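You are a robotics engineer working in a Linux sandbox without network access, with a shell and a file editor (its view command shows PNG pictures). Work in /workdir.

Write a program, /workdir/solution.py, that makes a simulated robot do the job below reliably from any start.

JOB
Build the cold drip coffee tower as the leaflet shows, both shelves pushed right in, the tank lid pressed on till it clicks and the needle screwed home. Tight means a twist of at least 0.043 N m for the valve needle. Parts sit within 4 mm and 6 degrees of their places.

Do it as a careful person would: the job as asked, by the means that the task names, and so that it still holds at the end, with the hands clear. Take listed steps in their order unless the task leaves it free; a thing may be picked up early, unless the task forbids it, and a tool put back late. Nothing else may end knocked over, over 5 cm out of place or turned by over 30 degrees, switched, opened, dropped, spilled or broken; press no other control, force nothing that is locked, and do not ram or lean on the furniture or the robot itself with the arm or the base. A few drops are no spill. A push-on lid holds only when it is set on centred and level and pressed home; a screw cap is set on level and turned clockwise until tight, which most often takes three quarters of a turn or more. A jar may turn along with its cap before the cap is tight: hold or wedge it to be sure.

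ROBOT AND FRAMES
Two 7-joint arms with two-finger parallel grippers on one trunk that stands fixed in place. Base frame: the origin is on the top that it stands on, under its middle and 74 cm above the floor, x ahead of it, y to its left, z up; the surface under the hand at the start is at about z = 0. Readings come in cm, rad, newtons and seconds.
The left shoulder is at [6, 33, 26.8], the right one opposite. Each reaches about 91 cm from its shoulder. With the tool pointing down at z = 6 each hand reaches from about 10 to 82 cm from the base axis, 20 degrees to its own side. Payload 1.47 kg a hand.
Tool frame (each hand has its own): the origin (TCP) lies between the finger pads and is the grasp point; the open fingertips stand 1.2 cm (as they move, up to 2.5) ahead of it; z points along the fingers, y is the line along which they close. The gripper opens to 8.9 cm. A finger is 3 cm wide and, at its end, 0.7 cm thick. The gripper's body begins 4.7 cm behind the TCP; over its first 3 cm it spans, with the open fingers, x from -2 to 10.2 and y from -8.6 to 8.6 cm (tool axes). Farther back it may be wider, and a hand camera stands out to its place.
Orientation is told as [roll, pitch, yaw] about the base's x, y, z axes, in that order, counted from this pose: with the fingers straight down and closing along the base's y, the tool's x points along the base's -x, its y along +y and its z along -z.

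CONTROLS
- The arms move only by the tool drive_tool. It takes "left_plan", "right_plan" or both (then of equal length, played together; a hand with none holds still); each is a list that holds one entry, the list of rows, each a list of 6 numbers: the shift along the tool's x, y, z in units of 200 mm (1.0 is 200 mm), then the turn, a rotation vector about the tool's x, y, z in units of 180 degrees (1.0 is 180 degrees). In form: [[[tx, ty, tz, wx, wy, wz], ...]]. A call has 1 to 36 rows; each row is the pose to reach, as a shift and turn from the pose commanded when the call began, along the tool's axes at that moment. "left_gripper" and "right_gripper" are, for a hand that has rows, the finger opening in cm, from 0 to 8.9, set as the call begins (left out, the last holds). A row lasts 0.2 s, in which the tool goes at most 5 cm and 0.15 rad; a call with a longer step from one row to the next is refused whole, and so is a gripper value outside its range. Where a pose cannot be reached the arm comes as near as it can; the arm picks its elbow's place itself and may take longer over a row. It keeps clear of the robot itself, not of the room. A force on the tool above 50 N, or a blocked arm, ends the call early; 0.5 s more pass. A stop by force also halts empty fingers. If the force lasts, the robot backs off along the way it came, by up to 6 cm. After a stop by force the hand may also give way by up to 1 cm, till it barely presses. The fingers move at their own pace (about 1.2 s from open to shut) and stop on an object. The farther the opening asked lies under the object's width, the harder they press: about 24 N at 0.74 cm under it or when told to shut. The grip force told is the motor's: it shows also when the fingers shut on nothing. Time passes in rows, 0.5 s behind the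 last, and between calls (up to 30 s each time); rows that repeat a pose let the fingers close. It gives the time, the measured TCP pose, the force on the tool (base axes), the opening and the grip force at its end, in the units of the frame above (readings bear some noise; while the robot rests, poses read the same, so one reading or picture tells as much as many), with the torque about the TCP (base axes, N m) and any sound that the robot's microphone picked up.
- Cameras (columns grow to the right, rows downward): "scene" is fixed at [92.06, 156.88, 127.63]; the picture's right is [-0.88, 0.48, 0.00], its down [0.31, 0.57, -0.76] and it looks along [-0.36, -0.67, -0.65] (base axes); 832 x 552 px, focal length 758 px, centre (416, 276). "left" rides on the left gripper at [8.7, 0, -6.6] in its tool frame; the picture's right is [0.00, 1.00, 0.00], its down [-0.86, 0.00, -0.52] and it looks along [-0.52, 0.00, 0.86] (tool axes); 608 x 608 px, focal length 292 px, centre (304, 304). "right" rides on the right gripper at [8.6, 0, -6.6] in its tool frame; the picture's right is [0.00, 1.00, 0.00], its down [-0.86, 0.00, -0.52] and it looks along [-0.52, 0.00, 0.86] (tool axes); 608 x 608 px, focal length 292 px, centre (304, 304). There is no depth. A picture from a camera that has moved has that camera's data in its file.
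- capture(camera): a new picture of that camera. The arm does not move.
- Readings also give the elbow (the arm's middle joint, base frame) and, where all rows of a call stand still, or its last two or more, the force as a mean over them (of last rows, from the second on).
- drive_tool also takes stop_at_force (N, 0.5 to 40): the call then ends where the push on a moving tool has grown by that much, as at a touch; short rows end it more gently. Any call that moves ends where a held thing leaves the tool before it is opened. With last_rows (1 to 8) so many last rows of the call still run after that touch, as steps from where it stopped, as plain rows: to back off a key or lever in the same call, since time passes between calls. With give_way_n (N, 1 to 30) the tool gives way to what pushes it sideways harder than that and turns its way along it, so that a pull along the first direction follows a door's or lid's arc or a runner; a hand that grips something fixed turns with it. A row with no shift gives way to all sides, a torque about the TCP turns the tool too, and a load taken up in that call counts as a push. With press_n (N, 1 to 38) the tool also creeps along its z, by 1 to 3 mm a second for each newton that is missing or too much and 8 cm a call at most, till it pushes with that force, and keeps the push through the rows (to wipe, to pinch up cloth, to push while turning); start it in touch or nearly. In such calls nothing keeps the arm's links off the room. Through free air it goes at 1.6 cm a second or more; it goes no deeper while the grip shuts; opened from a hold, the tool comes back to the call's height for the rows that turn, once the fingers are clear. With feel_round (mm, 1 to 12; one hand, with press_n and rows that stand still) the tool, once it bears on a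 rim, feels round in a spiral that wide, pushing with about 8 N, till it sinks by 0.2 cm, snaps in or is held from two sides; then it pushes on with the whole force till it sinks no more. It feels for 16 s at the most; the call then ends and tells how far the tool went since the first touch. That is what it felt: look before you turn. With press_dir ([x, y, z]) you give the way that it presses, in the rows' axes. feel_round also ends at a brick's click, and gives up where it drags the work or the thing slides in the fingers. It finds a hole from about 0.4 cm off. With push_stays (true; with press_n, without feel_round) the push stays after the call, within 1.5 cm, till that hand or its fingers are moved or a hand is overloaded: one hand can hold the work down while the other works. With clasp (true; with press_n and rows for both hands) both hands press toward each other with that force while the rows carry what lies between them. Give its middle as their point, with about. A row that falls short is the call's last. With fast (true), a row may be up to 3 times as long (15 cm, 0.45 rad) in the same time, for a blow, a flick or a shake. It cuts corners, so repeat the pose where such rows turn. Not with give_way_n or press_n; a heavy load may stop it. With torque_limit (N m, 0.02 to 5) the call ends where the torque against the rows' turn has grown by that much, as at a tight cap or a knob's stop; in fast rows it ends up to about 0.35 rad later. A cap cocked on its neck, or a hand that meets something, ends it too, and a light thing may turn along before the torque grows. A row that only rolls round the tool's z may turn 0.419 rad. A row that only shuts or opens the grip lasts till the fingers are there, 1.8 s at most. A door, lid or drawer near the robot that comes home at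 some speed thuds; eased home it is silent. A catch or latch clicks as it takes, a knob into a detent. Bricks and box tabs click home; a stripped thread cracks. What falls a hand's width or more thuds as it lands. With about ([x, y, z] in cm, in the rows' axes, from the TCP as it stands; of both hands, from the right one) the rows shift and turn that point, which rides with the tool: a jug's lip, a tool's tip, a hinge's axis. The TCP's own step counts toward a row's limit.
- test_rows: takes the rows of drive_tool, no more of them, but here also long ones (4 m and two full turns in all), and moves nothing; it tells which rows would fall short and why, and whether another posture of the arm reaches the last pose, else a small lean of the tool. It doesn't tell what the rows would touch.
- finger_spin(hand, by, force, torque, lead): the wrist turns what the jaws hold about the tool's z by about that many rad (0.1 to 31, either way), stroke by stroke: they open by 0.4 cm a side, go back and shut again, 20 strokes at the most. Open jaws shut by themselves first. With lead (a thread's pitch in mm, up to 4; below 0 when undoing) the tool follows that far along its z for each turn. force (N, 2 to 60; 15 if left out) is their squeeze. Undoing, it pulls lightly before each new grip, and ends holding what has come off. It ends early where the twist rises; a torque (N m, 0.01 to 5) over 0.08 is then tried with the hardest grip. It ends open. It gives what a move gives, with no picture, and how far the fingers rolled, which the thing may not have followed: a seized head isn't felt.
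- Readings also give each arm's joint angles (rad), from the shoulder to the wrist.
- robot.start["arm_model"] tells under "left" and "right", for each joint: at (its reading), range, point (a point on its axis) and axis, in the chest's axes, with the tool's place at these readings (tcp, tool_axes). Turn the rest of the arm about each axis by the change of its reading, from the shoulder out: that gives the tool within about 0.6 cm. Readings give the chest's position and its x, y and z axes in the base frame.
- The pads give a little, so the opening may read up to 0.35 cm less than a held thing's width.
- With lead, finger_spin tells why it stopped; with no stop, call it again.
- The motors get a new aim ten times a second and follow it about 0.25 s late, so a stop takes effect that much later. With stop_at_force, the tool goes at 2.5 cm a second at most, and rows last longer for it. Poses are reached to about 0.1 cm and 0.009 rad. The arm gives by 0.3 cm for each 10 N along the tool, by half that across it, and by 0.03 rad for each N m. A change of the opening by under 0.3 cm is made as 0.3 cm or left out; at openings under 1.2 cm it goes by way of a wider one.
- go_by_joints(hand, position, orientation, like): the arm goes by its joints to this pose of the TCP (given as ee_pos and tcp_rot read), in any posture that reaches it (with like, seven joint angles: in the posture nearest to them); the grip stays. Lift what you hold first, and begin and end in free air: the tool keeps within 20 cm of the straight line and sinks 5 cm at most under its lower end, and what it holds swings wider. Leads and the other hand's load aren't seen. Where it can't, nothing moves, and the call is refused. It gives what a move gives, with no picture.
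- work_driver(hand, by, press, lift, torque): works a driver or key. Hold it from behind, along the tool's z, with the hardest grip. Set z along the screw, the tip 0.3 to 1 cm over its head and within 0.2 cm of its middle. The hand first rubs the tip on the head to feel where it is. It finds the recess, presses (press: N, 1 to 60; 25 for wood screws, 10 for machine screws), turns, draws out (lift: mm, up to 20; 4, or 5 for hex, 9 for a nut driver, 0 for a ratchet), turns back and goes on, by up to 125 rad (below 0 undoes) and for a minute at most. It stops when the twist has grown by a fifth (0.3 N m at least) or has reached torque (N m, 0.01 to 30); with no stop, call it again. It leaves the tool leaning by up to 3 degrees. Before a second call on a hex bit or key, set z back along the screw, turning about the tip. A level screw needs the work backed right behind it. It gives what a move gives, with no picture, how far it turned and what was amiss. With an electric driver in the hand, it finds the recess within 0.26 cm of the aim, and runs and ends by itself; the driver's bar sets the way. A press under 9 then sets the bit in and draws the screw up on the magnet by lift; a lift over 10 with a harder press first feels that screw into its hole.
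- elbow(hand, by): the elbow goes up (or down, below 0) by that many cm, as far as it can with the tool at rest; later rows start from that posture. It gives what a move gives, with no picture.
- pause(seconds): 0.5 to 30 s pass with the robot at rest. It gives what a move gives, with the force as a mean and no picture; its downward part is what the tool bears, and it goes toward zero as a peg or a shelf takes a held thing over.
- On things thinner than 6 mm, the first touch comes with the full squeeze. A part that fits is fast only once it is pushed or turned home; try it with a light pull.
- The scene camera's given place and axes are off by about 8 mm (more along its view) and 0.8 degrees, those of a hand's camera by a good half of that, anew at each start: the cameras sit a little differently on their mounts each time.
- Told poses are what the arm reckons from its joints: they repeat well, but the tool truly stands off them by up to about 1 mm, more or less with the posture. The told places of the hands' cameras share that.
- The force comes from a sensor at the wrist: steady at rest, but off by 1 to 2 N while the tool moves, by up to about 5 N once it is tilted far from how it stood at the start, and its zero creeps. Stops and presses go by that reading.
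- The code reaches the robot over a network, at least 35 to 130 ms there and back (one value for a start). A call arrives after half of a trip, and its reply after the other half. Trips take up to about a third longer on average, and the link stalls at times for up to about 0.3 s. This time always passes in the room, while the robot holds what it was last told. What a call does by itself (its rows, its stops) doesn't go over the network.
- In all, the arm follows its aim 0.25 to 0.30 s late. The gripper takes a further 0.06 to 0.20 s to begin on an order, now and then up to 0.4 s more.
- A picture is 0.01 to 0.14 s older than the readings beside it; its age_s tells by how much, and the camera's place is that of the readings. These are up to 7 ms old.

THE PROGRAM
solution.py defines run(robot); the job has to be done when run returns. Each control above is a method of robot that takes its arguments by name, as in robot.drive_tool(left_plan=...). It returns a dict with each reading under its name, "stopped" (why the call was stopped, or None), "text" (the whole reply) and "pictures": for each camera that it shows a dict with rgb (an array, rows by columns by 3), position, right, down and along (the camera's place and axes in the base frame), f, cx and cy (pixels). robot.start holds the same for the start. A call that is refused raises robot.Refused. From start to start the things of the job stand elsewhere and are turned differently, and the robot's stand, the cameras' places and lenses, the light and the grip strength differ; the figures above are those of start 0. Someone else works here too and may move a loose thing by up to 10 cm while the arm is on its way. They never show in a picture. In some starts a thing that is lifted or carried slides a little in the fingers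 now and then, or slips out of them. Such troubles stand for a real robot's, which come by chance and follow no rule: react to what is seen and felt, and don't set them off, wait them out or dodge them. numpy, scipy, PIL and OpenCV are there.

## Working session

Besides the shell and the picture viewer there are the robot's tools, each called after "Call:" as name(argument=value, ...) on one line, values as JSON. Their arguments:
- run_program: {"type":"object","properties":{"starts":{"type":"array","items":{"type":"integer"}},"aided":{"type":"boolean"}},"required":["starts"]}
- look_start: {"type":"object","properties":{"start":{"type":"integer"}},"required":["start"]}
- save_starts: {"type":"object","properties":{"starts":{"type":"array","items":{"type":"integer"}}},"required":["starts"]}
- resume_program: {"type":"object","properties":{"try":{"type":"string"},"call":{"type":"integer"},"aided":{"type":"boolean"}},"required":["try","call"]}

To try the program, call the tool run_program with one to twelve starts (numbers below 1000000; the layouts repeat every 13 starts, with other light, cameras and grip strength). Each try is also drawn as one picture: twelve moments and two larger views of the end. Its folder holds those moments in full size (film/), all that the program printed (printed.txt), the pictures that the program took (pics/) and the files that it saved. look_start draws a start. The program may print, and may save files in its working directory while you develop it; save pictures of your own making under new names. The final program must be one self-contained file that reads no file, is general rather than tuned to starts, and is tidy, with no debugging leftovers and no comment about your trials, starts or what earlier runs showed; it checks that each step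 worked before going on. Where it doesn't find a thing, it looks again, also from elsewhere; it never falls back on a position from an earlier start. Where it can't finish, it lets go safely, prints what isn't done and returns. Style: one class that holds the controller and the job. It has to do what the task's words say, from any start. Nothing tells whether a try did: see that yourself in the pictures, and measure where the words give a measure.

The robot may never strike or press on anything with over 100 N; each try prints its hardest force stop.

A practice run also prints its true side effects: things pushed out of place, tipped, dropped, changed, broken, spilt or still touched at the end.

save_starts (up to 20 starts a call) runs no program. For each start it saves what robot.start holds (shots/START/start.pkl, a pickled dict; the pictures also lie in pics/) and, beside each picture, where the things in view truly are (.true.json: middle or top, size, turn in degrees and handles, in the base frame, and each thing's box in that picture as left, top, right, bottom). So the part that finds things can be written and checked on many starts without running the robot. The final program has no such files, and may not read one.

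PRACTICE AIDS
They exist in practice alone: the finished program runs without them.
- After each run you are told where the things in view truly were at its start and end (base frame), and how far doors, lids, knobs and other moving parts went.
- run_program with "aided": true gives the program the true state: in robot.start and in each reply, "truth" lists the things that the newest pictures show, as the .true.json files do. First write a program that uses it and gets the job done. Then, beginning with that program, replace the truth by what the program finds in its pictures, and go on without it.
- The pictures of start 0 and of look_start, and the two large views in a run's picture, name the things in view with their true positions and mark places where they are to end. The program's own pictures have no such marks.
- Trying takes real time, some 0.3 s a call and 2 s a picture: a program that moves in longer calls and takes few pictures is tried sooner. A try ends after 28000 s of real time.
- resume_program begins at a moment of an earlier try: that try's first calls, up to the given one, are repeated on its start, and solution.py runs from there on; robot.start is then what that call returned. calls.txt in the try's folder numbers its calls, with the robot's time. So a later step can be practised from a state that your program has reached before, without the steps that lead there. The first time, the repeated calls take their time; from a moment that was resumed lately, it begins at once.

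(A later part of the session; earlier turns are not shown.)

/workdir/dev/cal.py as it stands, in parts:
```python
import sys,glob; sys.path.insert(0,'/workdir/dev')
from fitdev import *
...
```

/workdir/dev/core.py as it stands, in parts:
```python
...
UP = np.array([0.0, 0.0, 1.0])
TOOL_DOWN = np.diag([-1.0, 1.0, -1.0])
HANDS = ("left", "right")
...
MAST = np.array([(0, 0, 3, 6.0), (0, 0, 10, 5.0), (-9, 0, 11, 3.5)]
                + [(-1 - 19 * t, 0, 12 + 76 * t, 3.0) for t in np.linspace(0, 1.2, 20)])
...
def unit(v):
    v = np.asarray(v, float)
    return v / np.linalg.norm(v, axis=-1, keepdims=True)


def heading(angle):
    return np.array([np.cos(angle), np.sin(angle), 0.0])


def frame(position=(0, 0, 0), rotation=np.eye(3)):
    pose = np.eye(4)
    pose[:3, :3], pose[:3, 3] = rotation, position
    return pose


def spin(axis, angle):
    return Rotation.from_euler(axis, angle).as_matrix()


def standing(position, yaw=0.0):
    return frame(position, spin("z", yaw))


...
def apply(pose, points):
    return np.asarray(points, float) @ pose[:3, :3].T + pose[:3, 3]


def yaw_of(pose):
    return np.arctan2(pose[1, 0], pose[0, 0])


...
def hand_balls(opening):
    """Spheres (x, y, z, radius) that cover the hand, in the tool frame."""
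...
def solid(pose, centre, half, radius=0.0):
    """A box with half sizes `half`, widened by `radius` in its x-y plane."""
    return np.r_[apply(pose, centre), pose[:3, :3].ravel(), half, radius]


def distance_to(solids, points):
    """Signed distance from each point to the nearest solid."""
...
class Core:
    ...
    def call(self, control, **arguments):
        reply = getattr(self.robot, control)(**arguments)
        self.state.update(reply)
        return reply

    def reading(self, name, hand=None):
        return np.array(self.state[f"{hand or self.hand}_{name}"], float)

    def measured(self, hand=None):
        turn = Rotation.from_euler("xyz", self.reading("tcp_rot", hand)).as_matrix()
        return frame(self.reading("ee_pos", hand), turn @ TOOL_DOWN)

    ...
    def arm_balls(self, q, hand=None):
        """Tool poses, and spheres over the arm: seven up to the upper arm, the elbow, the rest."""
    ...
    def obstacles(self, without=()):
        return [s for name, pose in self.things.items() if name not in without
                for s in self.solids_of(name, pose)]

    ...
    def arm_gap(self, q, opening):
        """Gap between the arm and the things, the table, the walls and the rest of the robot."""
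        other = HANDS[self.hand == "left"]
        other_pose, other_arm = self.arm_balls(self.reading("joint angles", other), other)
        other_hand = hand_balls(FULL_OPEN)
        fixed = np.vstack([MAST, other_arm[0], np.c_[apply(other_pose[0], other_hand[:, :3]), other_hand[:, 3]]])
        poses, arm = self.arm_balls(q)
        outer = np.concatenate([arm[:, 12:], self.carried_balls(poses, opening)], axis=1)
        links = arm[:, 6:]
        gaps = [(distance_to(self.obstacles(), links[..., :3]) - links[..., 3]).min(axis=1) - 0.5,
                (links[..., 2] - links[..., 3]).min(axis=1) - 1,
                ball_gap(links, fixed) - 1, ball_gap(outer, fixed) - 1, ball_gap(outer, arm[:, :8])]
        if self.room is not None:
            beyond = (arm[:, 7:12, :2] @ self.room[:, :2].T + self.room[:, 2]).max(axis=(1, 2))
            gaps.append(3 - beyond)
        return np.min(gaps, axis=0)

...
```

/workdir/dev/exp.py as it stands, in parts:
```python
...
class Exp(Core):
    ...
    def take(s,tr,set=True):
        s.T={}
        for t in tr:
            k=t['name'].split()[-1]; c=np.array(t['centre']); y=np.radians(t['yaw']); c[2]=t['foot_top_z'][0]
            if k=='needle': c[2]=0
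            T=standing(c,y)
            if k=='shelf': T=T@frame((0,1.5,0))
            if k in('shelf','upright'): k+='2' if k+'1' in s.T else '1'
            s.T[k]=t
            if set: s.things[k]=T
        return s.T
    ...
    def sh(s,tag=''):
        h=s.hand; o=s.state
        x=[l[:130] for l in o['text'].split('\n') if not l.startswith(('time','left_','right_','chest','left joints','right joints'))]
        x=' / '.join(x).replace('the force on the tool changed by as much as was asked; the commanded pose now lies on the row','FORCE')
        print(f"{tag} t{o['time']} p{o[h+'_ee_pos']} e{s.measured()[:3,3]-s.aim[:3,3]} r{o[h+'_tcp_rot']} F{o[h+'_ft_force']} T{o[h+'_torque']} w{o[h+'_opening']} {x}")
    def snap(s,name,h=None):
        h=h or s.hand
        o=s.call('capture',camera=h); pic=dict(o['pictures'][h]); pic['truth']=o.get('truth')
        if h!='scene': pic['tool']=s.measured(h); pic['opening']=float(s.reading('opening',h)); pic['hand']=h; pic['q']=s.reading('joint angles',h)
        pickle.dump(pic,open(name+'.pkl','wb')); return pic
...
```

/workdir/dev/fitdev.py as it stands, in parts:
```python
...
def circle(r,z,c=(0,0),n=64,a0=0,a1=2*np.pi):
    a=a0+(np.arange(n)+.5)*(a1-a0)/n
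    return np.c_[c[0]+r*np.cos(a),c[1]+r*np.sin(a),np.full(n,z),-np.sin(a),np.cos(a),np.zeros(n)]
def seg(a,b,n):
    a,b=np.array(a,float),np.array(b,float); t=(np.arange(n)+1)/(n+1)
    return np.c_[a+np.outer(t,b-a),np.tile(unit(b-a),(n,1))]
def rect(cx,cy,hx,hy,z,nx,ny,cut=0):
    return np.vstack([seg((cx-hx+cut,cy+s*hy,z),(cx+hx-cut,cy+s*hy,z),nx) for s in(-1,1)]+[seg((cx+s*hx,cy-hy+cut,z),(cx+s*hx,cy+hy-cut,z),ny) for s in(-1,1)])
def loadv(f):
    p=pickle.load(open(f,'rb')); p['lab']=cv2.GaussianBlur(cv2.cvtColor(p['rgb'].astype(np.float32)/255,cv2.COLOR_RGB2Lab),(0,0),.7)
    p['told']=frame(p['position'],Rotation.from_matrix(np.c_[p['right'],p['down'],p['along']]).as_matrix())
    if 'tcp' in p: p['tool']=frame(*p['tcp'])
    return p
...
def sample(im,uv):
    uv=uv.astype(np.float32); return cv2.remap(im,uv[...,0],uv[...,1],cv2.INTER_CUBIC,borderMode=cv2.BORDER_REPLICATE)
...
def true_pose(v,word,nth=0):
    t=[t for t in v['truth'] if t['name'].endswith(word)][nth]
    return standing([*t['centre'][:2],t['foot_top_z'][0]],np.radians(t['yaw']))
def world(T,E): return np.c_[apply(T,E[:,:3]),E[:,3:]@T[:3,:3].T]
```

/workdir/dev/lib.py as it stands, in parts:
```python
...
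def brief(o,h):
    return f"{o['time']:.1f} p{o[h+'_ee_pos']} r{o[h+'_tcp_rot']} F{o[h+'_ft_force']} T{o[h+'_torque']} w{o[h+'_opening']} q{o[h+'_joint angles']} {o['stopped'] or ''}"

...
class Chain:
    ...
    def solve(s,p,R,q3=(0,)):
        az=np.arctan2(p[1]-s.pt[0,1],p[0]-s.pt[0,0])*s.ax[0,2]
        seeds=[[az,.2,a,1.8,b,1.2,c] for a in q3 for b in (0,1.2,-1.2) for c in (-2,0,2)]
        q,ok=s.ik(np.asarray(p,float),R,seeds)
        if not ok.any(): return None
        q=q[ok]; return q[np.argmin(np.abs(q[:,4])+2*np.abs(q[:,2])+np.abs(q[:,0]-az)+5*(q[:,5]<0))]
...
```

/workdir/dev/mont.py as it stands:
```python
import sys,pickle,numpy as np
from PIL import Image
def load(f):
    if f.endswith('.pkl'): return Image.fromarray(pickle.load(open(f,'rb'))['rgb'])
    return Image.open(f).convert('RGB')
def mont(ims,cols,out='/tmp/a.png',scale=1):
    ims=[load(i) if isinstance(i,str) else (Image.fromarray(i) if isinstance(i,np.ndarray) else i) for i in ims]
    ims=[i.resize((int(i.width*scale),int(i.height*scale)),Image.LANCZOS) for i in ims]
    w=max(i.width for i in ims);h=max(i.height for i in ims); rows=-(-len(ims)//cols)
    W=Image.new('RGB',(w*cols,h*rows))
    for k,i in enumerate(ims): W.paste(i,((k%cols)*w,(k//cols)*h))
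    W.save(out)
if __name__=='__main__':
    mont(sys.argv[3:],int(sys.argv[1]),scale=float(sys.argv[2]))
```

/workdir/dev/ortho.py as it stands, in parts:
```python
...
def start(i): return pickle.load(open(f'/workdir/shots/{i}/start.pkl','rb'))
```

View /tmp/a.png

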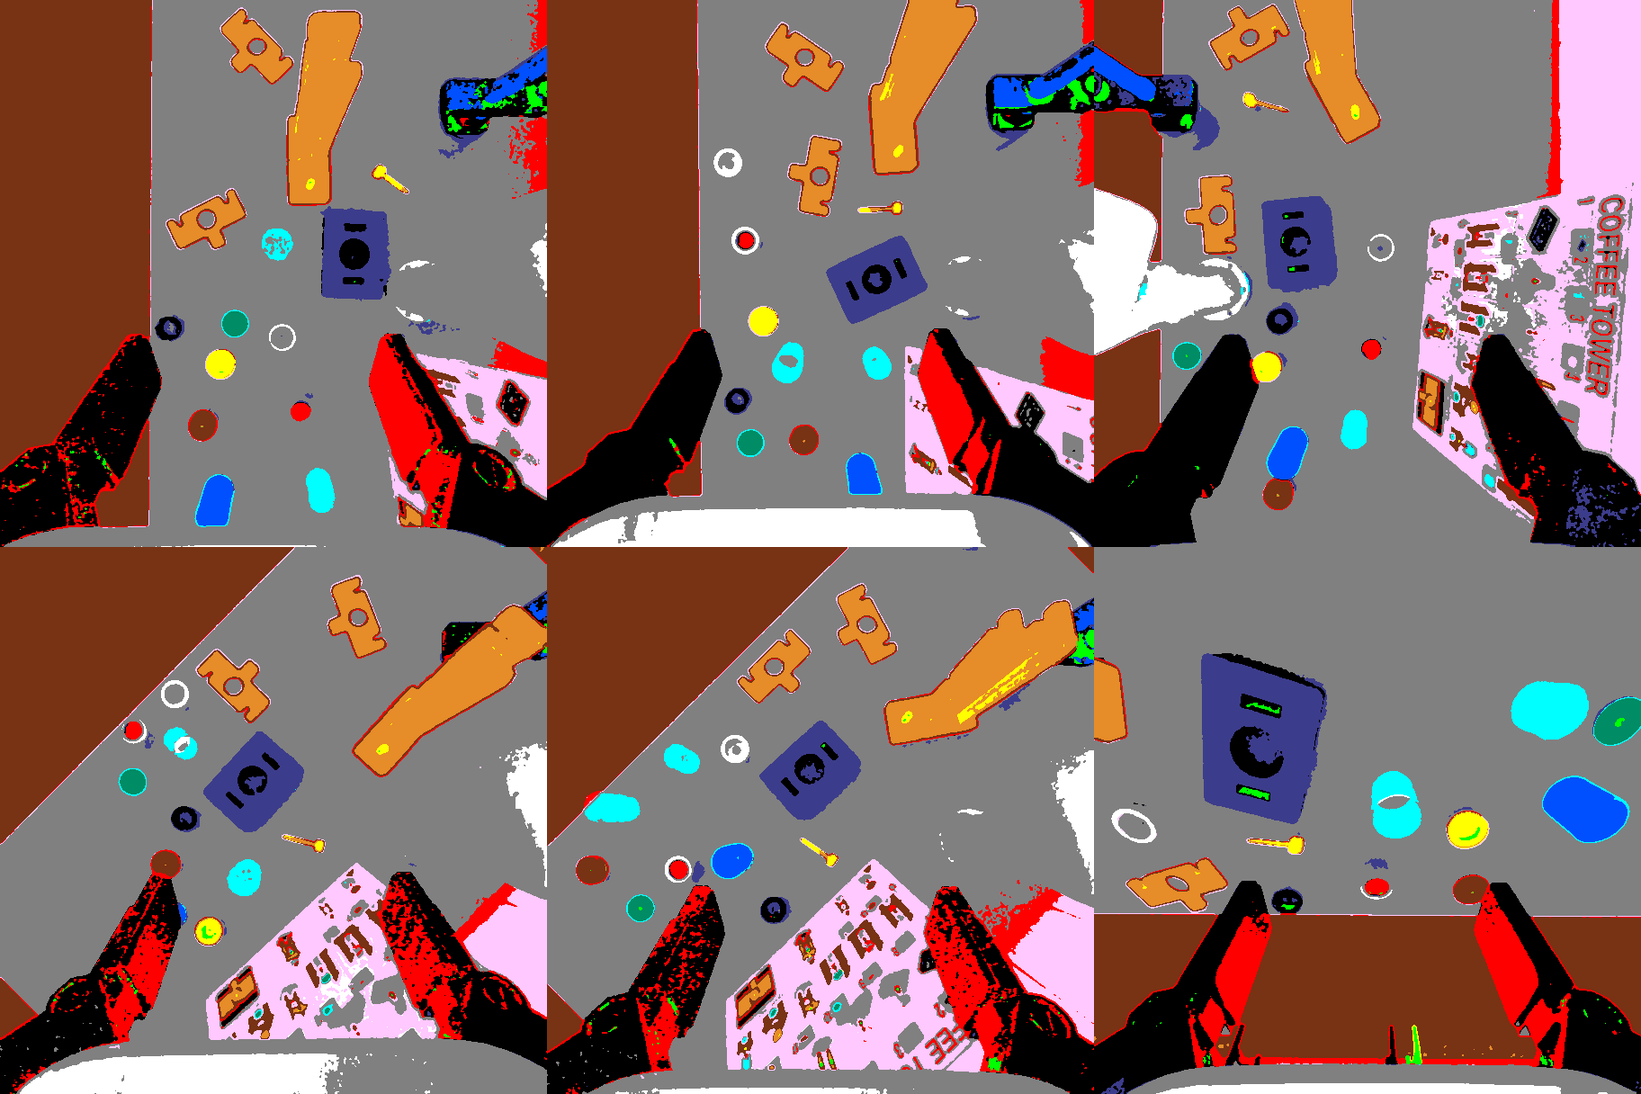

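```bash
cd /workdir/dev; cat > see.py <<'E'
from functools import lru_cache

import cv2
from core import *

# Colours against the table top: log brightness, log red/green, log blue/green, and their spreads.
COLOURS = {
    "table": (-0.08, 0.0, 0.0, 0.19, 0.018, 0.02),
    "glass": (0.05, -0.055, 0.0, 0.22, 0.02, 0.025),
    "white": (0.5, 0.01, 0.0, 0.15, 0.03, 0.035),
    "paper": (0.35, 0.045, -0.07, 0.22, 0.02, 0.03),
    "slate": (-0.5, -0.018, 0.045, 0.16, 0.018, 0.022),
    "rubber": (-0.9, 0.02, 0.05, 0.28, 0.022, 0.028),
    "coffee": (-1.0, 0.11, -0.02, 0.3, 0.035, 0.035),
    "teal": (-0.2, -0.52, 0.03, 0.35, 0.16, 0.05),
    "blue": (-0.2, -0.23, 0.22, 0.3, 0.07, 0.07),
    "gold": (-0.15, 0.18, -0.78, 0.5, 0.13, 0.22),
    "brown": (-0.5, 0.22, -0.14, 0.25, 0.04, 0.05),
    "wood": (-0.15, 0.26, -0.37, 0.4, 0.045, 0.085),
}
LABELS = {name: i for i, name in enumerate([*COLOURS, "other", "hidden"])}


def disc(radius, bottom, top, x=0.0):
    return (x, 0, bottom, top, radius, radius, radius)


# Each shape: its colour, its slabs and its holes, as x, y, bottom, top, half sizes, corner radius.
SHAPES = {
    "base": ("slate", [(0, 0, 0, 2.6, 8.49, 5.99, 0.8)],
             [disc(3.0, 1, 2.6), (-5.2, 0, 1, 2.6, 0.65, 2.05, 0), (5.2, 0, 1, 2.6, 0.65, 2.05, 0)]),
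    "block": ("wood", [(0, 0, 0, 2.3, 8.5, 4, 0.8), disc(0.8, 2.3, 4.5, 5.5)], []),
    "upright": ("wood", [(0, 0, 1.7, 24.5, 0.6, 3, 0.05), (0, 0, 0, 1.7, 0.6, 2, 0.05)], []),
    "shelf": ("wood", [(0, 0, 0, 1, 7.6, 3.1, 0.5), (0, -4.3, 0, 1, 1.4, 1.8, 0.5)],
              [disc(2.08, 0, 1), (-5.2, 2.4, 0, 1, 0.67, 1.6, 0), (5.2, 2.4, 0, 1, 0.67, 1.6, 0)]),
    "carafe": ("glass", [disc(2.88, 0, 7.2)], [disc(2.68, 1, 7.2)]),
    "ring": ("white", [disc(2.88, 0.8, 1.7), disc(2.52, 0, 0.8)], [disc(2.05, 1, 1.7)]),
    "collar": ("rubber", [disc(2.59, 0.8, 1.8), disc(1.98, 0, 0.8)], [disc(1.65, 0, 1.8)]),
    "glass": ("glass", [disc(2.48, 1.6, 6.1), disc(1.52, 0, 1.6)], [disc(2.28, 2, 6.1)]),
    "basket": ("coffee", [disc(2.67, 3, 4), disc(2.13, 0, 3)], [disc(1.88, 3, 4)]),
    "plate": ("teal", [disc(2.4, 0.6, 0.9), disc(1.75, 0, 0.6), disc(0.65, 0.9, 2.4)], []),
    "nozzle": ("gold", [disc(2.59, 1.15, 2.3), disc(1.98, 0, 1.15)], [disc(1.65, 1, 2.3)]),
    "tank": ("blue", [disc(2.88, 1.1, 7.1), disc(1.52, 0, 1.1)], [disc(2.68, 2, 7.1)]),
    "lid": ("brown", [disc(2.89, 0.7, 1.6), disc(2.55, 0, 0.7)], [disc(0.4, 0, 1.6)]),
    "needle": ("gold", [disc(1.2, 7, 8.5), disc(0.25, 0.4, 7)], []),
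    "leaflet": ("paper", [(0, 0, -0.3, 0, 21, 16.3, 0.05)], []),
}
RACK_SLOTS = (0.0, -5.5)
SHAPES["rack"] = ("wood", SHAPES["block"][1] + [(x, 0, 2.3, 25.1, 0.6, 3, 0.05) for x in RACK_SLOTS], [])
CLEAR = ("carafe", "glass", "tank")
AT_REST = {"needle": frame((7.67, 0, 0.1), spin("y", -1.43)), "leaflet": frame((0, 0, 13.25), spin("x", 0.942))}
CAMERA = frame((8.65, 0, -6.57), spin("y", -0.543) @ spin("z", np.pi / 2))
ON_TABLE = np.array([1.0, 1.0, 0, 0, 0, 0.1])


def kind_of(name):
    return name.split()[-1]


def nudge(change):
    return frame(change[:3], Rotation.from_rotvec(change[3:]).as_matrix())


def solids(slabs, pose=np.eye(4)):
    return [solid(pose, (x, y, (low + high) / 2), (half_x - r, half_y - r, (high - low) / 2), r)
            for x, y, low, high, half_x, half_y, r in slabs]


@lru_cache(None)
def outline(slab, spacing):
    """Points round a slab's footprint, and their outward normals."""
    def steps(length):
        count = round(length / spacing)
        return (np.arange(count) + 0.5) / max(count, 1)

    x, y, _, _, half_x, half_y, radius = slab
    inner, rows = np.array([half_x - radius, half_y - radius, 0]), []
    for k, signs in enumerate([(1, 1, 0), (-1, 1, 0), (-1, -1, 0), (1, -1, 0)]):
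        corner, side = inner * signs + (x, y, 0), 2 * inner[k % 2]
        rows += [(corner, heading((k + t) * np.pi / 2)) for t in steps(radius * np.pi / 2)]
        rows += [(corner + t * side * heading((k + 2) * np.pi / 2), heading((k + 1) * np.pi / 2)) for t in steps(side)]
    centres, normals = np.reshape(rows, (-1, 2, 3)).transpose(1, 0, 2)
    return centres + radius * normals, normals


def in_material(kind, points):
    _, slabs, holes = SHAPES[kind]
    return (distance_to(solids(slabs), points) < 0) & (distance_to(solids(holes), points) > 0)


@lru_cache(None)
def rims(kind):
    """Points and tangents of a shape's level edges."""
    _, slabs, holes = SHAPES[kind]
    edges = []
    for slab, level, outward in ([(s, k, 1) for s in slabs for k in (2, 3)] + [(h, 3, -1) for h in holes]):
        points, normals = outline(slab, 0.25 if slab[4] < 20 else 1.0)
        points, out, away = points + slab[level] * UP, 0.05 * outward * normals, 0.05 * UP * (2 * level - 5)
        sharp = in_material(kind, points - out - away) & ~in_material(kind, points + out - away)
        sharp &= ~in_material(kind, points - out + away)
        edges.append(np.c_[points, np.cross(UP, normals)][sharp])
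    return np.vstack(edges)


def edges_from(kind, eye):
    """A shape's level edges and its upright outlines, as seen from a point in its own frame."""
    edges = [rims(kind)]
    for slab in SHAPES[kind][1]:
        points = outline(slab, 0.04)[0]
        bearing = np.angle(((points - eye) @ [1, 1j, 0]) / ((points.mean(axis=0) - eye) @ [1, 1j, 0]))
        if np.ptp(bearing) < 3:
            edges += [[np.r_[points[i] + z * UP, UP]] for i in (bearing.argmin(), bearing.argmax())
                      for z in np.arange(slab[2] + 0.25, slab[3] - 0.2, 0.3)]
    return np.vstack(edges)


@lru_cache(None)
def probes(kind):
    """Points where a shape at rest shows its colour, and points round it where it does not."""
    slabs = {"basket": [disc(1.8, 3.6, 4)], "plate": [disc(2.4, 0.6, 0.9)]}.get(kind, SHAPES[kind][1])
    inside, around = [], []
    for slab in slabs[:1] if kind in ("ring", "collar", "nozzle", "lid") else slabs:
        size, height = max(slab[4:6]), slab[3] - slab[2]
        points, normals = outline(slab, size / 3)
        inset = min(0.15 * size if size > 0.3 else size, 0.8, *slab[4:6])
        inside += [points - inset * normals + z * UP for z in np.linspace(slab[2], slab[3], int(height / 2) + 2)]
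        around.append(points + (0.6 + 0.4 * min(height, 7)) * normals + (slab[2] + min(height, 7) / 2) * UP)
    inside, around = np.vstack(inside), np.vstack(around)
    inside = inside[(distance_to(solids(SHAPES[kind][2]), inside) > 0) | (kind in (*CLEAR, "basket"))]
    around = around[distance_to(solids(slabs), around) > 0.5]
    rest, shuffle = AT_REST.get(kind, np.eye(4)), np.random.default_rng(0).permutation
    return apply(rest, shuffle(inside)[:48]), apply(rest, shuffle(around)[:32])


def label_colours(rgb):
    logs = np.log(cv2.GaussianBlur(rgb.astype(np.float32), (0, 0), 1.0) + 8)
    tint = np.dstack([logs.mean(axis=2), logs[..., 0] - logs[..., 1], logs[..., 2] - logs[..., 1]])
    table, spread = np.array([4.9, 0.01, -0.05], np.float32), np.array([0.45, 0.15, 0.15])
    for shrink in (1, 0.5, 0.2):
        grey = np.all(np.abs(tint[:450:4, ::4] - table) < spread * [1, shrink, shrink], axis=2)
        table = np.median(tint[:450:4, ::4][grey], axis=0) if grey.any() else table
    tint -= table
    coarse = tint[::4, ::4]
    grey = np.all(np.abs(coarse) < [0.45, 0.025, 0.025], axis=2).astype(np.float32)
    light = cv2.GaussianBlur(grey * coarse[..., 0], (0, 0), 8) / (cv2.GaussianBlur(grey, (0, 0), 8) + 0.05)
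    tint[..., 0] -= cv2.resize(light, rgb.shape[1::-1])
    costs = [cv2.transform(((tint - c[:3]) / c[3:]) ** 2, np.full((1, 3), 0.5)) + np.log(c[3:].prod())
             for c in np.array(list(COLOURS.values()), np.float32)]
    return np.argmin(costs + [np.full(rgb.shape[:2], 2.0, np.float32)], axis=0).astype(np.uint8)


def find_edges(image, pixels, normals, reach):
    """The distance to the clearest edge across each pixel, and that edge's contrast."""
    steps = np.arange(-reach - 1, reach + 1.01, 0.25)
    profile = 0
    for aside in (-1, 0, 1):
        spots = (pixels + aside * normals[:, ::-1] * [-1, 1])[:, None] + steps[:, None] * normals[:, None]
        profile = profile + cv2.remap(image, spots.astype(np.float32), None, cv2.INTER_CUBIC) / 3
    contrast = np.linalg.norm(profile[:, 4:] - profile[:, :-4], axis=2)
    before, here, after = contrast[:, :-2], contrast[:, 1:-1], contrast[:, 2:]
    merit = (here >= after) * (here > before) * np.sqrt(here) * np.exp(-(steps[3:-3] / reach) ** 2 / 2)
    best = np.arange(len(pixels)), merit.argmax(axis=1)
    before, here, after, found = before[best], here[best], after[best], merit[best] > 0
    between = 0.125 * (before - after) / np.minimum(before - 2 * here + after, -1e-6)
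    return (steps[3:-3][best[1]] + between) * found, here * found


class See(Core):
    def __init__(self, robot):
        super().__init__(robot)
        self.mounts = {hand: CAMERA for hand in HANDS}

    def solids_of(self, name, pose):
        return solids(SHAPES[kind_of(name)][1], pose)

    # ---- seeing ----

    def look(self):
        picture = self.call("capture", camera=self.hand)["pictures"][self.hand]
        rgb = np.ascontiguousarray(picture["rgb"])
        lab = cv2.cvtColor(rgb.astype(np.float32) / 255, cv2.COLOR_RGB2Lab)
        view = dict(hand=self.hand, tool=self.measured(), f=picture["f"], lab=cv2.GaussianBlur(lab, (0, 0), 0.7),
                    centre=np.array([picture["cx"], picture["cy"]]) - 0.5, labels=label_colours(rgb))
        hand = hand_balls(float(self.reading("opening")))
        hand = hand[hand[:, 0] < 3]
        balls = [np.c_[apply(view["tool"], hand[:, :3]), hand[:, 3]], MAST]
        balls += [self.arm_balls(self.reading("joint angles", h), h)[1][0, :12 if h == self.hand else None]
                  for h in HANDS]
        round_ball = unit(np.random.default_rng(0).normal(size=(150, 3)))
        camera = self.camera(view)
        for ball in np.vstack(balls):
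            if (ball[:3] - camera[:3, 3]) @ camera[:3, 2] > ball[3] + 0.5:
                hull = cv2.convexHull(self.project(view, ball[:3] + ball[3] * round_ball).astype(np.int32))
                cv2.fillConvexPoly(view["labels"], hull, LABELS["hidden"])
        view["labels"][int(view["centre"][1] + 0.78 * view["f"]):] = LABELS["hidden"]
        view["labels"][:3] = view["labels"][:, :3] = view["labels"][:, -3:] = LABELS["hidden"]
        return view

    def camera(self, view):
        return view["tool"] @ self.mounts[view["hand"]]

    def project(self, view, points, camera=None):
        camera = self.camera(view) if camera is None else camera
        local = (points - camera[:3, 3]) @ camera[:3, :3]
        return local[..., :2] / np.maximum(local[..., 2:], 0.01) * view["f"] + view["centre"]

    def labels_at(self, view, points):
        pixels = np.clip(self.project(view, points) + 0.5, 0, np.array(view["labels"].shape[::-1]) - 1).astype(int)
        return view["labels"][pixels[..., 1], pixels[..., 0]]

    def visible_edges(self, view, name, pose):
        """Those edges of a thing, in its own frame, that nothing hides from the camera."""
        eye = self.camera(view)[:3, 3]
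        edges = edges_from(kind_of(name), apply(np.linalg.inv(pose), eye))
        edges = edges[self.labels_at(view, apply(pose, edges[:, :3])) != LABELS["hidden"]]
        points = apply(pose, edges[:, :3])
        depths = np.r_[0.2, 0.4, np.arange(0.8, 32, 0.8)]
        rays = points[:, None] + np.minimum(depths, np.linalg.norm(eye - points, axis=1)[:, None])[..., None] \
            * unit(eye - points)[:, None]
        screens = [s for other, at in {**self.things, name: pose}.items() if other not in CLEAR
                   and np.linalg.norm(at[:2, 3] - pose[:2, 3]) < 35 for s in self.solids_of(other, at)]
        return edges[np.all(distance_to(screens, rays) > -0.03, axis=1)]

    def fit(self, views, name, pose, slack, reach=0.5, pivot=None, mount_slack=np.zeros(6)):
        """Moves a pose, and if asked the camera's mount, till the thing's edges lie on those seen.

        Gives the pose, the mount and the share of the edges that were found.
        """
        pivot = standing(pose[:3, 3], yaw_of(pose)) if pivot is None else pivot
        slack, change = np.r_[slack, mount_slack], np.zeros(12)
        free = np.flatnonzero(slack)

        def moved(change):
            return pivot @ nudge(change[:6]) @ np.linalg.inv(pivot) @ pose

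        def pixels(view, points, change):
            return self.project(view, apply(moved(change), points), self.camera(view) @ nudge(change[6:]))

        for stage, share in enumerate((1, 0.7, 0.5, 0.35, 0.2, 0.1, 0, 0)):
            if stage % 3 == 0:
                visible = [(view, self.visible_edges(view, name, moved(change))) for view in views]
                visible = [(view, edges) for view, edges in visible if len(edges) > 8]
            if not visible:
                return pose, self.mounts[self.hand], 0.0
            rows = []
            for view, edges in visible:
                at = pixels(view, edges[:, :3], change)
                normals = unit(pixels(view, edges[:, :3] + 0.01 * edges[:, 3:], change) - at)[:, ::-1] * [-1, 1]
                distance = np.linalg.norm(apply(moved(change), edges[:, :3]) - self.camera(view)[:3, 3], axis=1)
                width = 1.5 + share * reach * view["f"] / np.median(distance)
                offsets, contrast = find_edges(view["lab"], at, normals, width)
                slopes = [((pixels(view, edges[:, :3], change + 1e-4 * np.eye(12)[j]) - at) * normals).sum(axis=1) / 1e-4
                          for j in free]
                rows.append(np.c_[offsets, contrast, np.full(len(at), width), np.transpose(slopes)])
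            rows = np.vstack(rows)
            (offsets, contrast, width), slopes, step = rows[:, :3].T, rows[:, 3:], np.zeros(len(free))
            for _ in range(6):
                miss = offsets - slopes @ step
                weights = contrast ** 2 / (contrast ** 2 + 2) / (1 + (3 * miss / width) ** 2) ** 1.5 / width ** 2
                step = np.linalg.solve(slopes.T @ (slopes * weights[:, None]) + np.diag(slack[free] ** -2.0),
                                       slopes.T @ (weights * offsets) - change[free] / slack[free] ** 2)
            change[free] += step
        found = np.mean((np.abs(miss) < 0.9) & (contrast > 1.2))
        return moved(change), self.mounts[self.hand] @ nudge(change[6:]), found

    def colour_match(self, views, kind, places):
        """How well a thing at rest at each place (x, y, yaw) suits the colours in each view."""
        inside, around = probes(kind)
        local = np.vstack([inside, around])
        flat = (places[:, :2] @ [1, 1j])[:, None] + np.exp(1j * places[:, 2:]) * (local @ [1, 1j, 0])
        points = np.dstack([flat.real, flat.imag, np.broadcast_to(local[:, 2], flat.shape)])
        own, matches = LABELS[SHAPES[kind][0]], []
        for view in views:
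            on, off = np.split(self.labels_at(view, points), [len(inside)], axis=1)
            filled = (on == own).sum(axis=1) / (0.7 * (on != LABELS["hidden"]).sum(axis=1) + 0.3 * len(inside))
            matches.append(filled * ((off == LABELS["table"]).mean(axis=1) + 2 * (off != own).mean(axis=1)) / 3)
        return np.array(matches)

    def search(self, views, name, near=None, radius=13.0):
        """The pose and the merit of the likeliest place for a thing on the table."""
        kind = kind_of(name)
        inside, turned = probes(kind)[0], kind in ("base", "block", "rack", "shelf", "needle", "leaflet")
        others = [s for s in self.obstacles([name]) if s[2] - s[14] < 1.5]

        def allowed(places):
            centres = np.c_[places[:, :2], np.ones(len(places))]
            within = np.linalg.norm(centres[:, :2] - ((30, 0) if near is None else near[:2]), axis=1)
            return places[(within < (95 if near is None else radius)) & (distance_to(others, centres) > 1)]

        places = [np.zeros((0, 3))]
        for view in views:
            pixels = np.argwhere(view["labels"] == LABELS[SHAPES[kind][0]])[:, ::-1]
            if len(pixels):
                count, camera = (12000 if turned else 2500) * (1 if near is None else 2), self.camera(view)
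                rays = np.c_[(self.rng.choice(pixels, count) - view["centre"]) / view["f"], np.ones(count)]
                rays, probe = rays @ camera[:3, :3].T, self.rng.choice(inside, count)
                hits = camera[:3, 3] + rays * ((probe[:, 2] - camera[2, 3]) / np.minimum(rays[:, 2], -0.01))[:, None]
                yaws = self.rng.uniform(-np.pi, np.pi, count) * turned
                flat = hits @ [1, 1j, 0] - np.exp(1j * yaws) * (probe @ [1, 1j, 0])
                seeds = allowed(np.c_[flat.real, flat.imag, yaws])
                places.append(seeds[np.argsort(-self.colour_match([view], kind, seeds)[0])[:400]])
        places = np.vstack(places)
        for spread, keep in ((1.0, 24), (0.5, 12), (0.25, 8), (0.12, 5), (0, 3)):
            ranked, places = places[np.argsort(-(self.colour_match(views, kind, places) ** 2).sum(axis=0))], []
            while len(ranked) and len(places) < keep:
                places.append(ranked[0])
                ranked = ranked[(np.linalg.norm(ranked[:, :2] - ranked[0, :2], axis=1) > 3)
                                | (np.cos(ranked[:, 2] - ranked[0, 2]) < 0.8)]
            if spread:
                jitter = self.rng.normal(size=(80, 1, 3)) * spread * [1, 1, 0.12 * turned]
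                places = allowed((np.reshape(places, (-1, 3)) + jitter * (np.arange(80) > 0)[:, None, None]).reshape(-1, 3))
        best = None, 0.0
        for place in places:
            matches = self.colour_match(views, kind, place[None])[:, 0]
            chosen = [views[i] for i in np.argsort(-matches)[:3] if matches[i] > 0.7 * matches.max()]
            pose = standing((*place[:2], 0), place[2])
            pose, _, found = self.fit(chosen, name, pose @ AT_REST.get(kind, np.eye(4)),
                                      ON_TABLE * [1, 1, 1, 1, 1, turned], 0.6, pose)
            if matches.max() * found > best[1]:
                best = pose, matches.max() * found
        return best
E
cat > offline.py <<'E'
"""Replays saved pictures through the production look()."""
import pickle,glob,time,types
from see import *
from mont import mont
np.set_printoptions(precision=2,suppress=True,linewidth=200)
def bot(st=0,cls=See):
    r=types.SimpleNamespace(start=pickle.load(open(f'/workdir/shots/{st}/start.pkl','rb')),Refused=ValueError); return cls(r)
def replay(s,f):
    p=pickle.load(open(f,'rb')) if isinstance(f,str) else f
    if 'tcp' in p: p['tool']=frame(*p['tcp']); p.setdefault('hand','left')
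    h=s.hand=p['hand']; T=p['tool']
    rep={'pictures':{h:p},h+'_ee_pos':T[:3,3],h+'_tcp_rot':Rotation.from_matrix(T[:3,:3]@TOOL_DOWN).as_euler('xyz'),h+'_opening':p['opening']}
    if 'q' in p: rep[h+'_joint angles']=p['q']
    s.robot.capture=lambda camera:rep
    v=s.look(); v['rgb']=p['rgb']; v['truth']=p.get('truth'); return v
def truths(vs):
    out={}
    for v in vs:
        for t in v['truth'] if isinstance(v,dict) else v:
            L=out.setdefault(t['name'].split()[-1],[])
            T=standing([*t['centre'][:2],t['foot_top_z'][0]],np.radians(t['yaw']))
            if 'shelf' in t['name']: T=T@frame((0,1.5,0))
            if not any(np.linalg.norm(T[:2,3]-U[:2,3])<1 for U in L): L.append(T)
    return out
def draw(s,v,items,size=500,pad=15,crop=True):
    P=[]
    for name,pose in items:
        E=s.visible_edges(v,name,pose)
        if not len(E): continue
        at=s.project(v,apply(pose,E[:,:3])); n=unit(s.project(v,apply(pose,E[:,:3]+.01*E[:,3:]))-at)[:,::-1]*[-1,1]
        o,g=find_edges(v['lab'],at,n,1.5); P.append(np.c_[at,(np.abs(o)<.9)&(g>1.2)])
    P=np.vstack(P) if P else np.array([[0,0,0],[607,607,0.]])
    lo=np.clip(P[:,:2].min(0)-pad,0,607).astype(int) if crop else np.zeros(2,int); hi=np.clip(P[:,:2].max(0)+pad,0,607).astype(int) if crop else np.full(2,608); z=size/max(hi-lo)
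    im=cv2.resize(v['rgb'][lo[1]:hi[1],lo[0]:hi[0]],None,fx=z,fy=z,interpolation=cv2.INTER_CUBIC)
    for x,y,g in P: cv2.circle(im,tuple(((np.array([x,y])-lo+.5)*z*16-8).astype(int).tolist()),12,(0,255,0) if g else (255,0,0),-1,cv2.LINE_AA,4)
    return im
E
cat > /tmp/g.py <<'E'
import sys; sys.path.insert(0,'/workdir/dev')
from offline import *
print(CAMERA[:3,:3].T)
MM=pickle.load(open('/workdir/dev/mounts011.pkl','rb')); ims=[]
for st in map(int,sys.argv[1:]):
    s=bot(st); R=f'/workdir/runs/011_start{st}/'; h='right' if st==19 else 'left'
    V=[replay(s,f) for f in sorted(glob.glob(R+f'survey_{h}*.pkl')+glob.glob(R+'calib[45].pkl'))]
    s.mounts[h]=MM[st]; tr=truths(V); out=[]; t=time.time()
    for name in ['base','rack','leaflet','a shelf','b shelf','carafe','glass','ring','collar','basket','plate','nozzle','tank','lid','needle']:
        pose,m=s.search(V,name); k=kind_of(name)
        if pose is None: out.append(name+' NONE'); continue
        if m>.15: s.things[name]=pose
        P=pose@np.linalg.inv(AT_REST.get(k,np.eye(4))); 
        if k=='needle': P=P@frame((3.45,0,0))
        T=min(tr.get({'rack':'block'}.get(k,k),[np.eye(4)*1e3]),key=lambda T:np.linalg.norm(T[:2,3]-P[:2,3]))
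        e=np.linalg.norm(T[:2,3]-P[:2,3]); out.append(f"{k[:4]} {m:.2f}/{e:.1f}"+(f"/{np.degrees((yaw_of(P)-yaw_of(T)+np.pi)%(2*np.pi)-np.pi):.0f}" if k in('base','rack','leaflet','shelf','needle') else ''))
    print(st,round(time.time()-t),' '.join(out))
    ims.append(draw(s,V[2] if len(V)>2 else V[-1],s.things.items(),608,crop=False))
mont(ims,3)
E
python /tmp/g.py 13 14 15 16 17 18 > /tmp/o1 2>&1 & python /tmp/g.py 19 20 21 22 23 24 >/tmp/o2 2>&1; wait; cat /tmp/o1 /tmp/o2
```

```text
[[ 0.    1.    0.  ]
 [-0.86  0.   -0.52]
 [-0.52  0.    0.86]]
13 9 base 0.97/0.1/180 rack 0.11/6.1/-85 leaf 0.34/20.0/95 shel 0.67/0.2/-0 shel 0.17/23.4/-79 cara 0.66/0.1 glas 0.32/0.3 ring 0.90/0.1 coll 0.86/0.1 bask 0.78/0.1 plat 0.83/0.0 nozz 0.81/0.1 tank 0.40/0.2 lid 0.85/0.1 need 0.46/0.6/-67
14 9 base 0.97/0.1/180 rack 0.11/20.2/-152 leaf 0.33/0.9/0 shel 0.81/0.1/0 shel 0.72/0.0/0 cara 0.48/0.0 glas 0.43/0.0 ring 0.79/0.1 coll 0.80/0.1 bask 0.48/0.0 plat 0.79/0.1 nozz 0.76/0.0 tank 0.39/0.2 lid 0.87/0.0 need 0.31/0.9/-1
15 10 base 0.94/0.0/180 rack 0.18/4.2/-106 leaf 0.31/66.1/84 shel 0.78/0.2/-1 shel 0.71/0.1/0 cara 0.20/46.4 glas 0.10/3.7 ring 0.83/0.0 coll 0.87/0.0 bask 0.80/0.0 plat 0.90/0.0 nozz 0.82/0.1 tank 0.47/0.1 lid 0.86/0.1 need 0.42/1.5/-56
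16 9 base 0.99/0.0/180 rack 0.15/4.0/-18 leaf 0.30/1.0/-0 shel 0.79/0.1/0 shel 0.72/0.1/-0 cara 0.77/0.0 glas 0.31/0.2 ring 0.93/0.1 coll 0.91/0.1 bask 0.73/0.0 plat 0.85/0.0 nozz 0.87/0.1 tank 0.45/0.1 lid 0.76/0.2 need 0.39/1.0/-80
17 12 base 0.92/0.0/180 rack 0.14/4.2/167 leaf 0.24/8.0/-0 shel 0.70/0.2/0 shel 0.15/17.4/34 cara 0.48/0.1 glas 0.46/0.0 ring 0.81/8.6 coll 0.89/0.1 bask 0.07/49.6 plat 0.82/0.1 nozz 0.69/0.1 tank 0.40/0.0 lid 0.75/0.1 need 0.27/64.8/142
18 8 base 0.94/0.0/-180 rack 0.08/24.5/-164 leaf 0.30/1.2/-0 shel 0.68/0.1/0 shel 0.74/0.2/-0 cara 0.66/0.1 glas 0.54/0.1 ring 0.87/0.1 coll 0.81/0.1 bask 0.74/0.0 plat 0.80/0.1 nozz 0.76/0.1 tank 0.36/0.1 lid 0.80/0.1 need 0.17/46.6/59
[[ 0.    1.    0.  ]
 [-0.86  0.   -0.52]
 [-0.52  0.    0.86]]
19 11 base 0.96/0.0/180 rack 0.12/7.7/-118 leaf 0.39/0.3/0 shel 0.65/0.0/-0 shel 0.83/0.1/-0 cara 0.41/0.2 glas 0.62/0.2 ring 0.99/0.1 coll 0.86/0.1 bask 0.85/0.2 plat 0.82/0.2 nozz 0.81/0.2 tank 0.38/0.2 lid 0.77/0.3 need 0.56/1.5/72
20 11 base 0.95/0.0/-180 rack 0.11/44.6/-59 leaf 0.26/0.4/0 shel 0.74/0.1/-0 shel 0.69/0.2/0 cara 0.73/0.0 glas 0.39/0.0 ring 0.86/11.2 coll 0.88/0.0 bask 0.09/41.7 plat 0.82/0.1 nozz 0.70/0.0 tank 0.39/0.1 lid 0.88/0.0 need 0.46/0.4/56
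21 11 base 0.91/0.1/-180 rack 0.10/36.5/-156 leaf 0.37/1.0/0 shel 0.80/0.0/0 shel 0.79/0.2/1 cara 0.51/0.2 glas 0.45/0.1 ring 0.88/0.1 coll 0.87/0.1 bask 0.65/0.1 plat 0.90/0.2 nozz 0.88/0.2 tank 0.49/0.2 lid 0.81/0.2 need 0.41/1.6/-8
22 10 base 0.93/0.1/180 rack 0.15/3.1/-124 leaf 0.34/1.0/-0 shel 0.72/0.1/-0 shel 0.68/0.3/-1 cara 0.52/0.1 glas 0.50/0.0 ring 0.88/0.1 coll 0.82/0.1 bask 0.04/41.2 plat 0.77/0.0 nozz 0.71/0.1 tank 0.36/0.3 lid 0.77/0.1 need 0.19/56.0/-44
23 9 base 0.97/0.1/-180 rack 0.12/4.5/163 leaf 0.17/14.7/157 shel 0.80/0.1/0 shel 0.80/0.2/-0 cara 0.83/0.1 glas 0.62/0.1 ring 0.83/35.6 coll 0.92/0.1 bask 0.25/63.5 plat 0.86/0.2 nozz 0.88/0.1 tank 0.49/0.3 lid 0.83/0.2 need 0.38/1.5/-56
24 9 base 0.85/0.0/0 rack 0.16/6.9/10 leaf 0.25/4.2/-125 shel 0.78/0.2/-0 shel 0.74/0.2/-1 cara 0.79/0.1 glas 0.55/0.1 ring 0.79/0.1 coll 0.90/0.2 bask 0.77/0.2 plat 0.89/0.1 nozz 0.80/0.1 tank 0.43/0.2 lid 0.68/0.2 need 0.46/1.4/35
```

View /tmp/a.png

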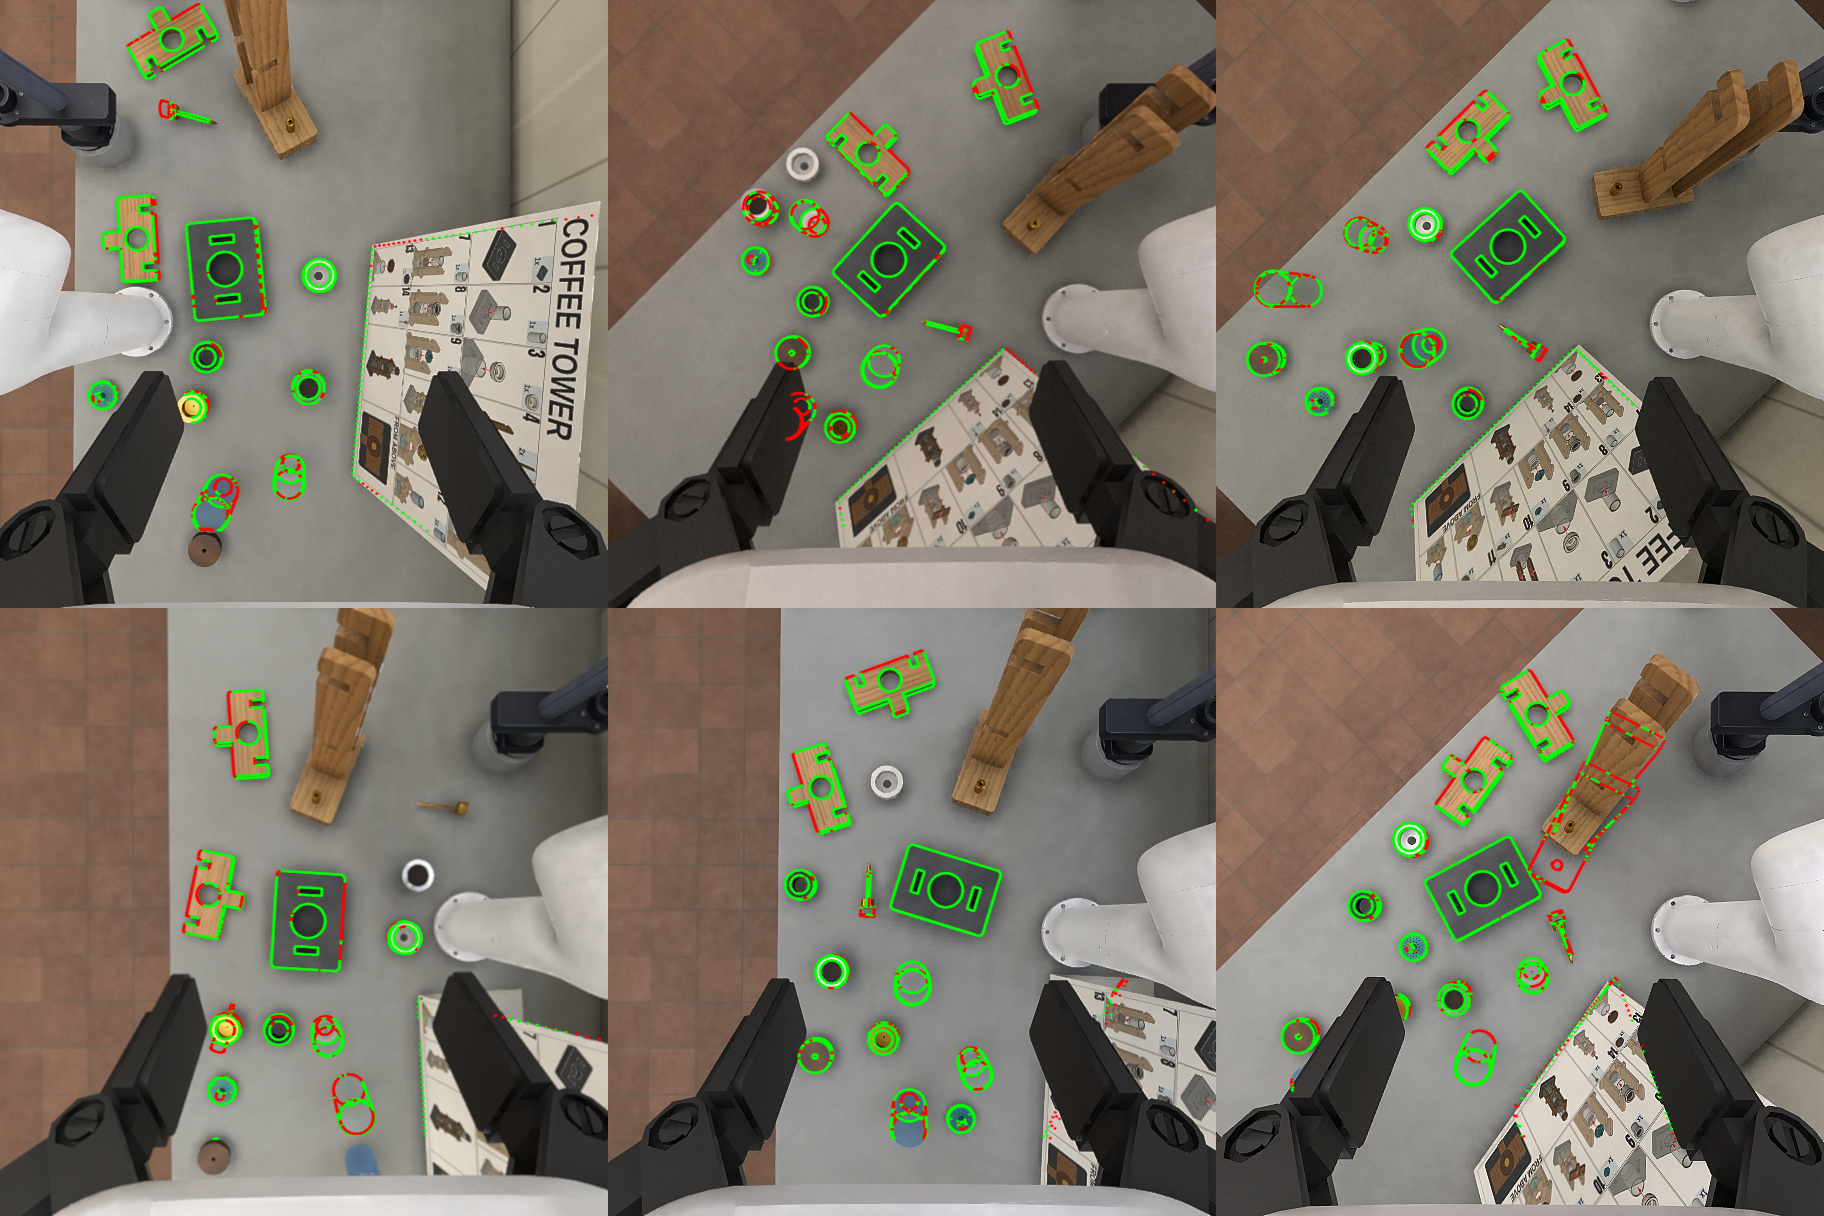

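```bash
cd /workdir/dev; cat > /tmp/h.py <<'E'
import sys,glob; sys.path.insert(0,'/workdir/dev')
from fitdev import *
from mont import mont
MM=pickle.load(open('/workdir/dev/mounts011.pkl','rb'))
def views(st): 
    h='right' if st==19 else 'left'; R=f'/workdir/runs/011_start{st}/'
    return [loadv(f) for f in sorted(glob.glob(R+'calib*.pkl')+glob.glob(R+f'survey_{h}*.pkl'))]
def tp(V,k,n=0):
    for v in V[::-1]:
        try: return true_pose(v,k,n)
        except IndexError: pass
def shelf(p):
    hx,y0,y1,tw,ty,r,nw,ny,h=p
    L=[seg((-3.8,y1,h),(3.8,y1,h),20),seg((-tw+.5,ty,h),(tw-.5,ty,h),6),circle(r,h,n=32)]
    for s in(-1,1): L+=[seg((s*hx,y0+.4,h),(s*hx,y1-.6,h),14),seg((s*(hx-.4),y0,h),(s*2,y0,h),14),seg((s*tw,y0-.2,h),(s*tw,ty+.6,h),6),seg((s*(5.2-nw),ny,h),(s*(5.2-nw),y1-.8,h),5),seg((s*(5.2+nw),ny,h),(s*(5.2+nw),y1-.8,h),5),seg((s*4.7,ny,h),(s*5.7,ny,h),3)]
    return np.vstack(L)
ims=[]
for st in (14,15,17,18,19,22,23):
    V=views(st); M=MM[st]; T=tp(V,'shelf')@frame((0,1.5,0))
    x,sd,m,fr,im=fit(V,lambda x,i:(V[i]['tool']@M,world(T@nudge(x[:6]),shelf(x[6:])),[],0,0),np.r_[np.zeros(6),7.6,-3.1,3.1,1.4,-6.1,2.1,.67,.8,1],[.2,.2,0,0,0,.02]+[.2]*8+[.05],(4,3,2,1.5,1.5),show=400)
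    print('shelf',st,x[[0,1]],x[6:],round(m,2))
    if st==18: ims+=im[:2]
    T=tp(V,'block')
    if T is None: continue
    x,sd,m,fr,im=fit(V,lambda x,i:(V[i]['tool']@M,world(T@nudge(x[:6]),np.vstack([rect(0,0,x[6],x[7],x[8],30,16,1),circle(x[9],x[10],(x[11],0),n=16)])),[solid(T,(u,0,13),(.8,3.2,12.5)) for u in(0,-5.5)],0,0),np.r_[np.zeros(6),8.5,4,2.3,.8,4.5,5.5],[.03,.03,0,0,0,.02]+[.2]*6,(4,3,2,1.5,1.5),show=400)
    print('block',x[[0,1]],x[6:],round(m,2))
    if st==15: ims+=im[:2]
# ortho of needle and shelf
def orth(v,cam,o,ex,ey,n,m):
    i,j=np.meshgrid(np.arange(n),np.arange(m)); return sample(v['rgb'],project(v,cam,np.array(o)+i[...,None]*np.array(ex)+j[...,None]*np.array(ey)))
v=loadv('/workdir/runs/010_start10/needle_top.pkl'); w=loadv('/workdir/runs/010_start10/needle_side.pkl')
ims+=[v['rgb'][100:500,104:504],w['rgb'][100:500,104:504]]
v=loadv('/workdir/runs/005_start0/shelf0.pkl'); ims.append(cv2.resize(v['rgb'][140:410,150:420],(400,400),interpolation=cv2.INTER_CUBIC))
v=loadv('/workdir/runs/010_start10/upright2_side1.pkl'); ims.append(cv2.resize(v['rgb'][80:290,200:410],(400,400),interpolation=cv2.INTER_CUBIC))
mont(ims,4)
E
python /tmp/h.py
```

```text
shelf 14 [0.049 0.12 ] [ 7.593 -2.978  2.998  1.389 -6.197  2.061  0.635  0.796  1.033] 0.13
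block [ 0.004 -0.008] [8.531 4.009 2.234 0.821 4.454 5.55 ] 0.3
shelf 15 [-0.014  0.132] [ 7.589 -2.979  2.99   1.384 -6.181  2.067  0.651  0.78   0.986] 0.12
block [0.005 0.035] [8.517 3.98  2.296 0.799 4.478 5.533] 0.16
shelf 17 [0.09  0.133] [ 7.604 -2.987  3.001  1.42  -6.165  2.03   0.59   0.836  1.038] 0.17
block [0.    0.038] [8.445 4.007 2.207 0.803 4.476 5.508] 0.22
shelf 18 [-0.004  0.038] [ 7.605 -2.993  3.002  1.41  -6.193  2.061  0.632  0.808  1.006] 0.17
block [-0.    -0.007] [8.516 3.995 2.283 0.689 4.564 5.406] 0.3
shelf 19 [0.018 0.155] [ 7.575 -2.984  2.984  1.378 -6.185  2.072  0.652  0.764  0.982] 0.24
block [ 0.003 -0.015] [8.631 3.997 2.2   0.546 4.617 5.479] 0.35
shelf 22 [0.006 0.086] [ 7.598 -2.994  3.01   1.406 -6.199  2.052  0.645  0.797  0.982] 0.18
block [0.005 0.014] [8.565 4.003 2.277 0.791 4.461 5.598] 0.26
shelf 23 [-0.097  0.038] [ 7.581 -2.974  2.991  1.375 -6.178  2.067  0.656  0.779  1.031] 0.13
block [ 0.003 -0.036] [8.571 3.978 2.337 0.793 4.529 5.581] 0.16
```

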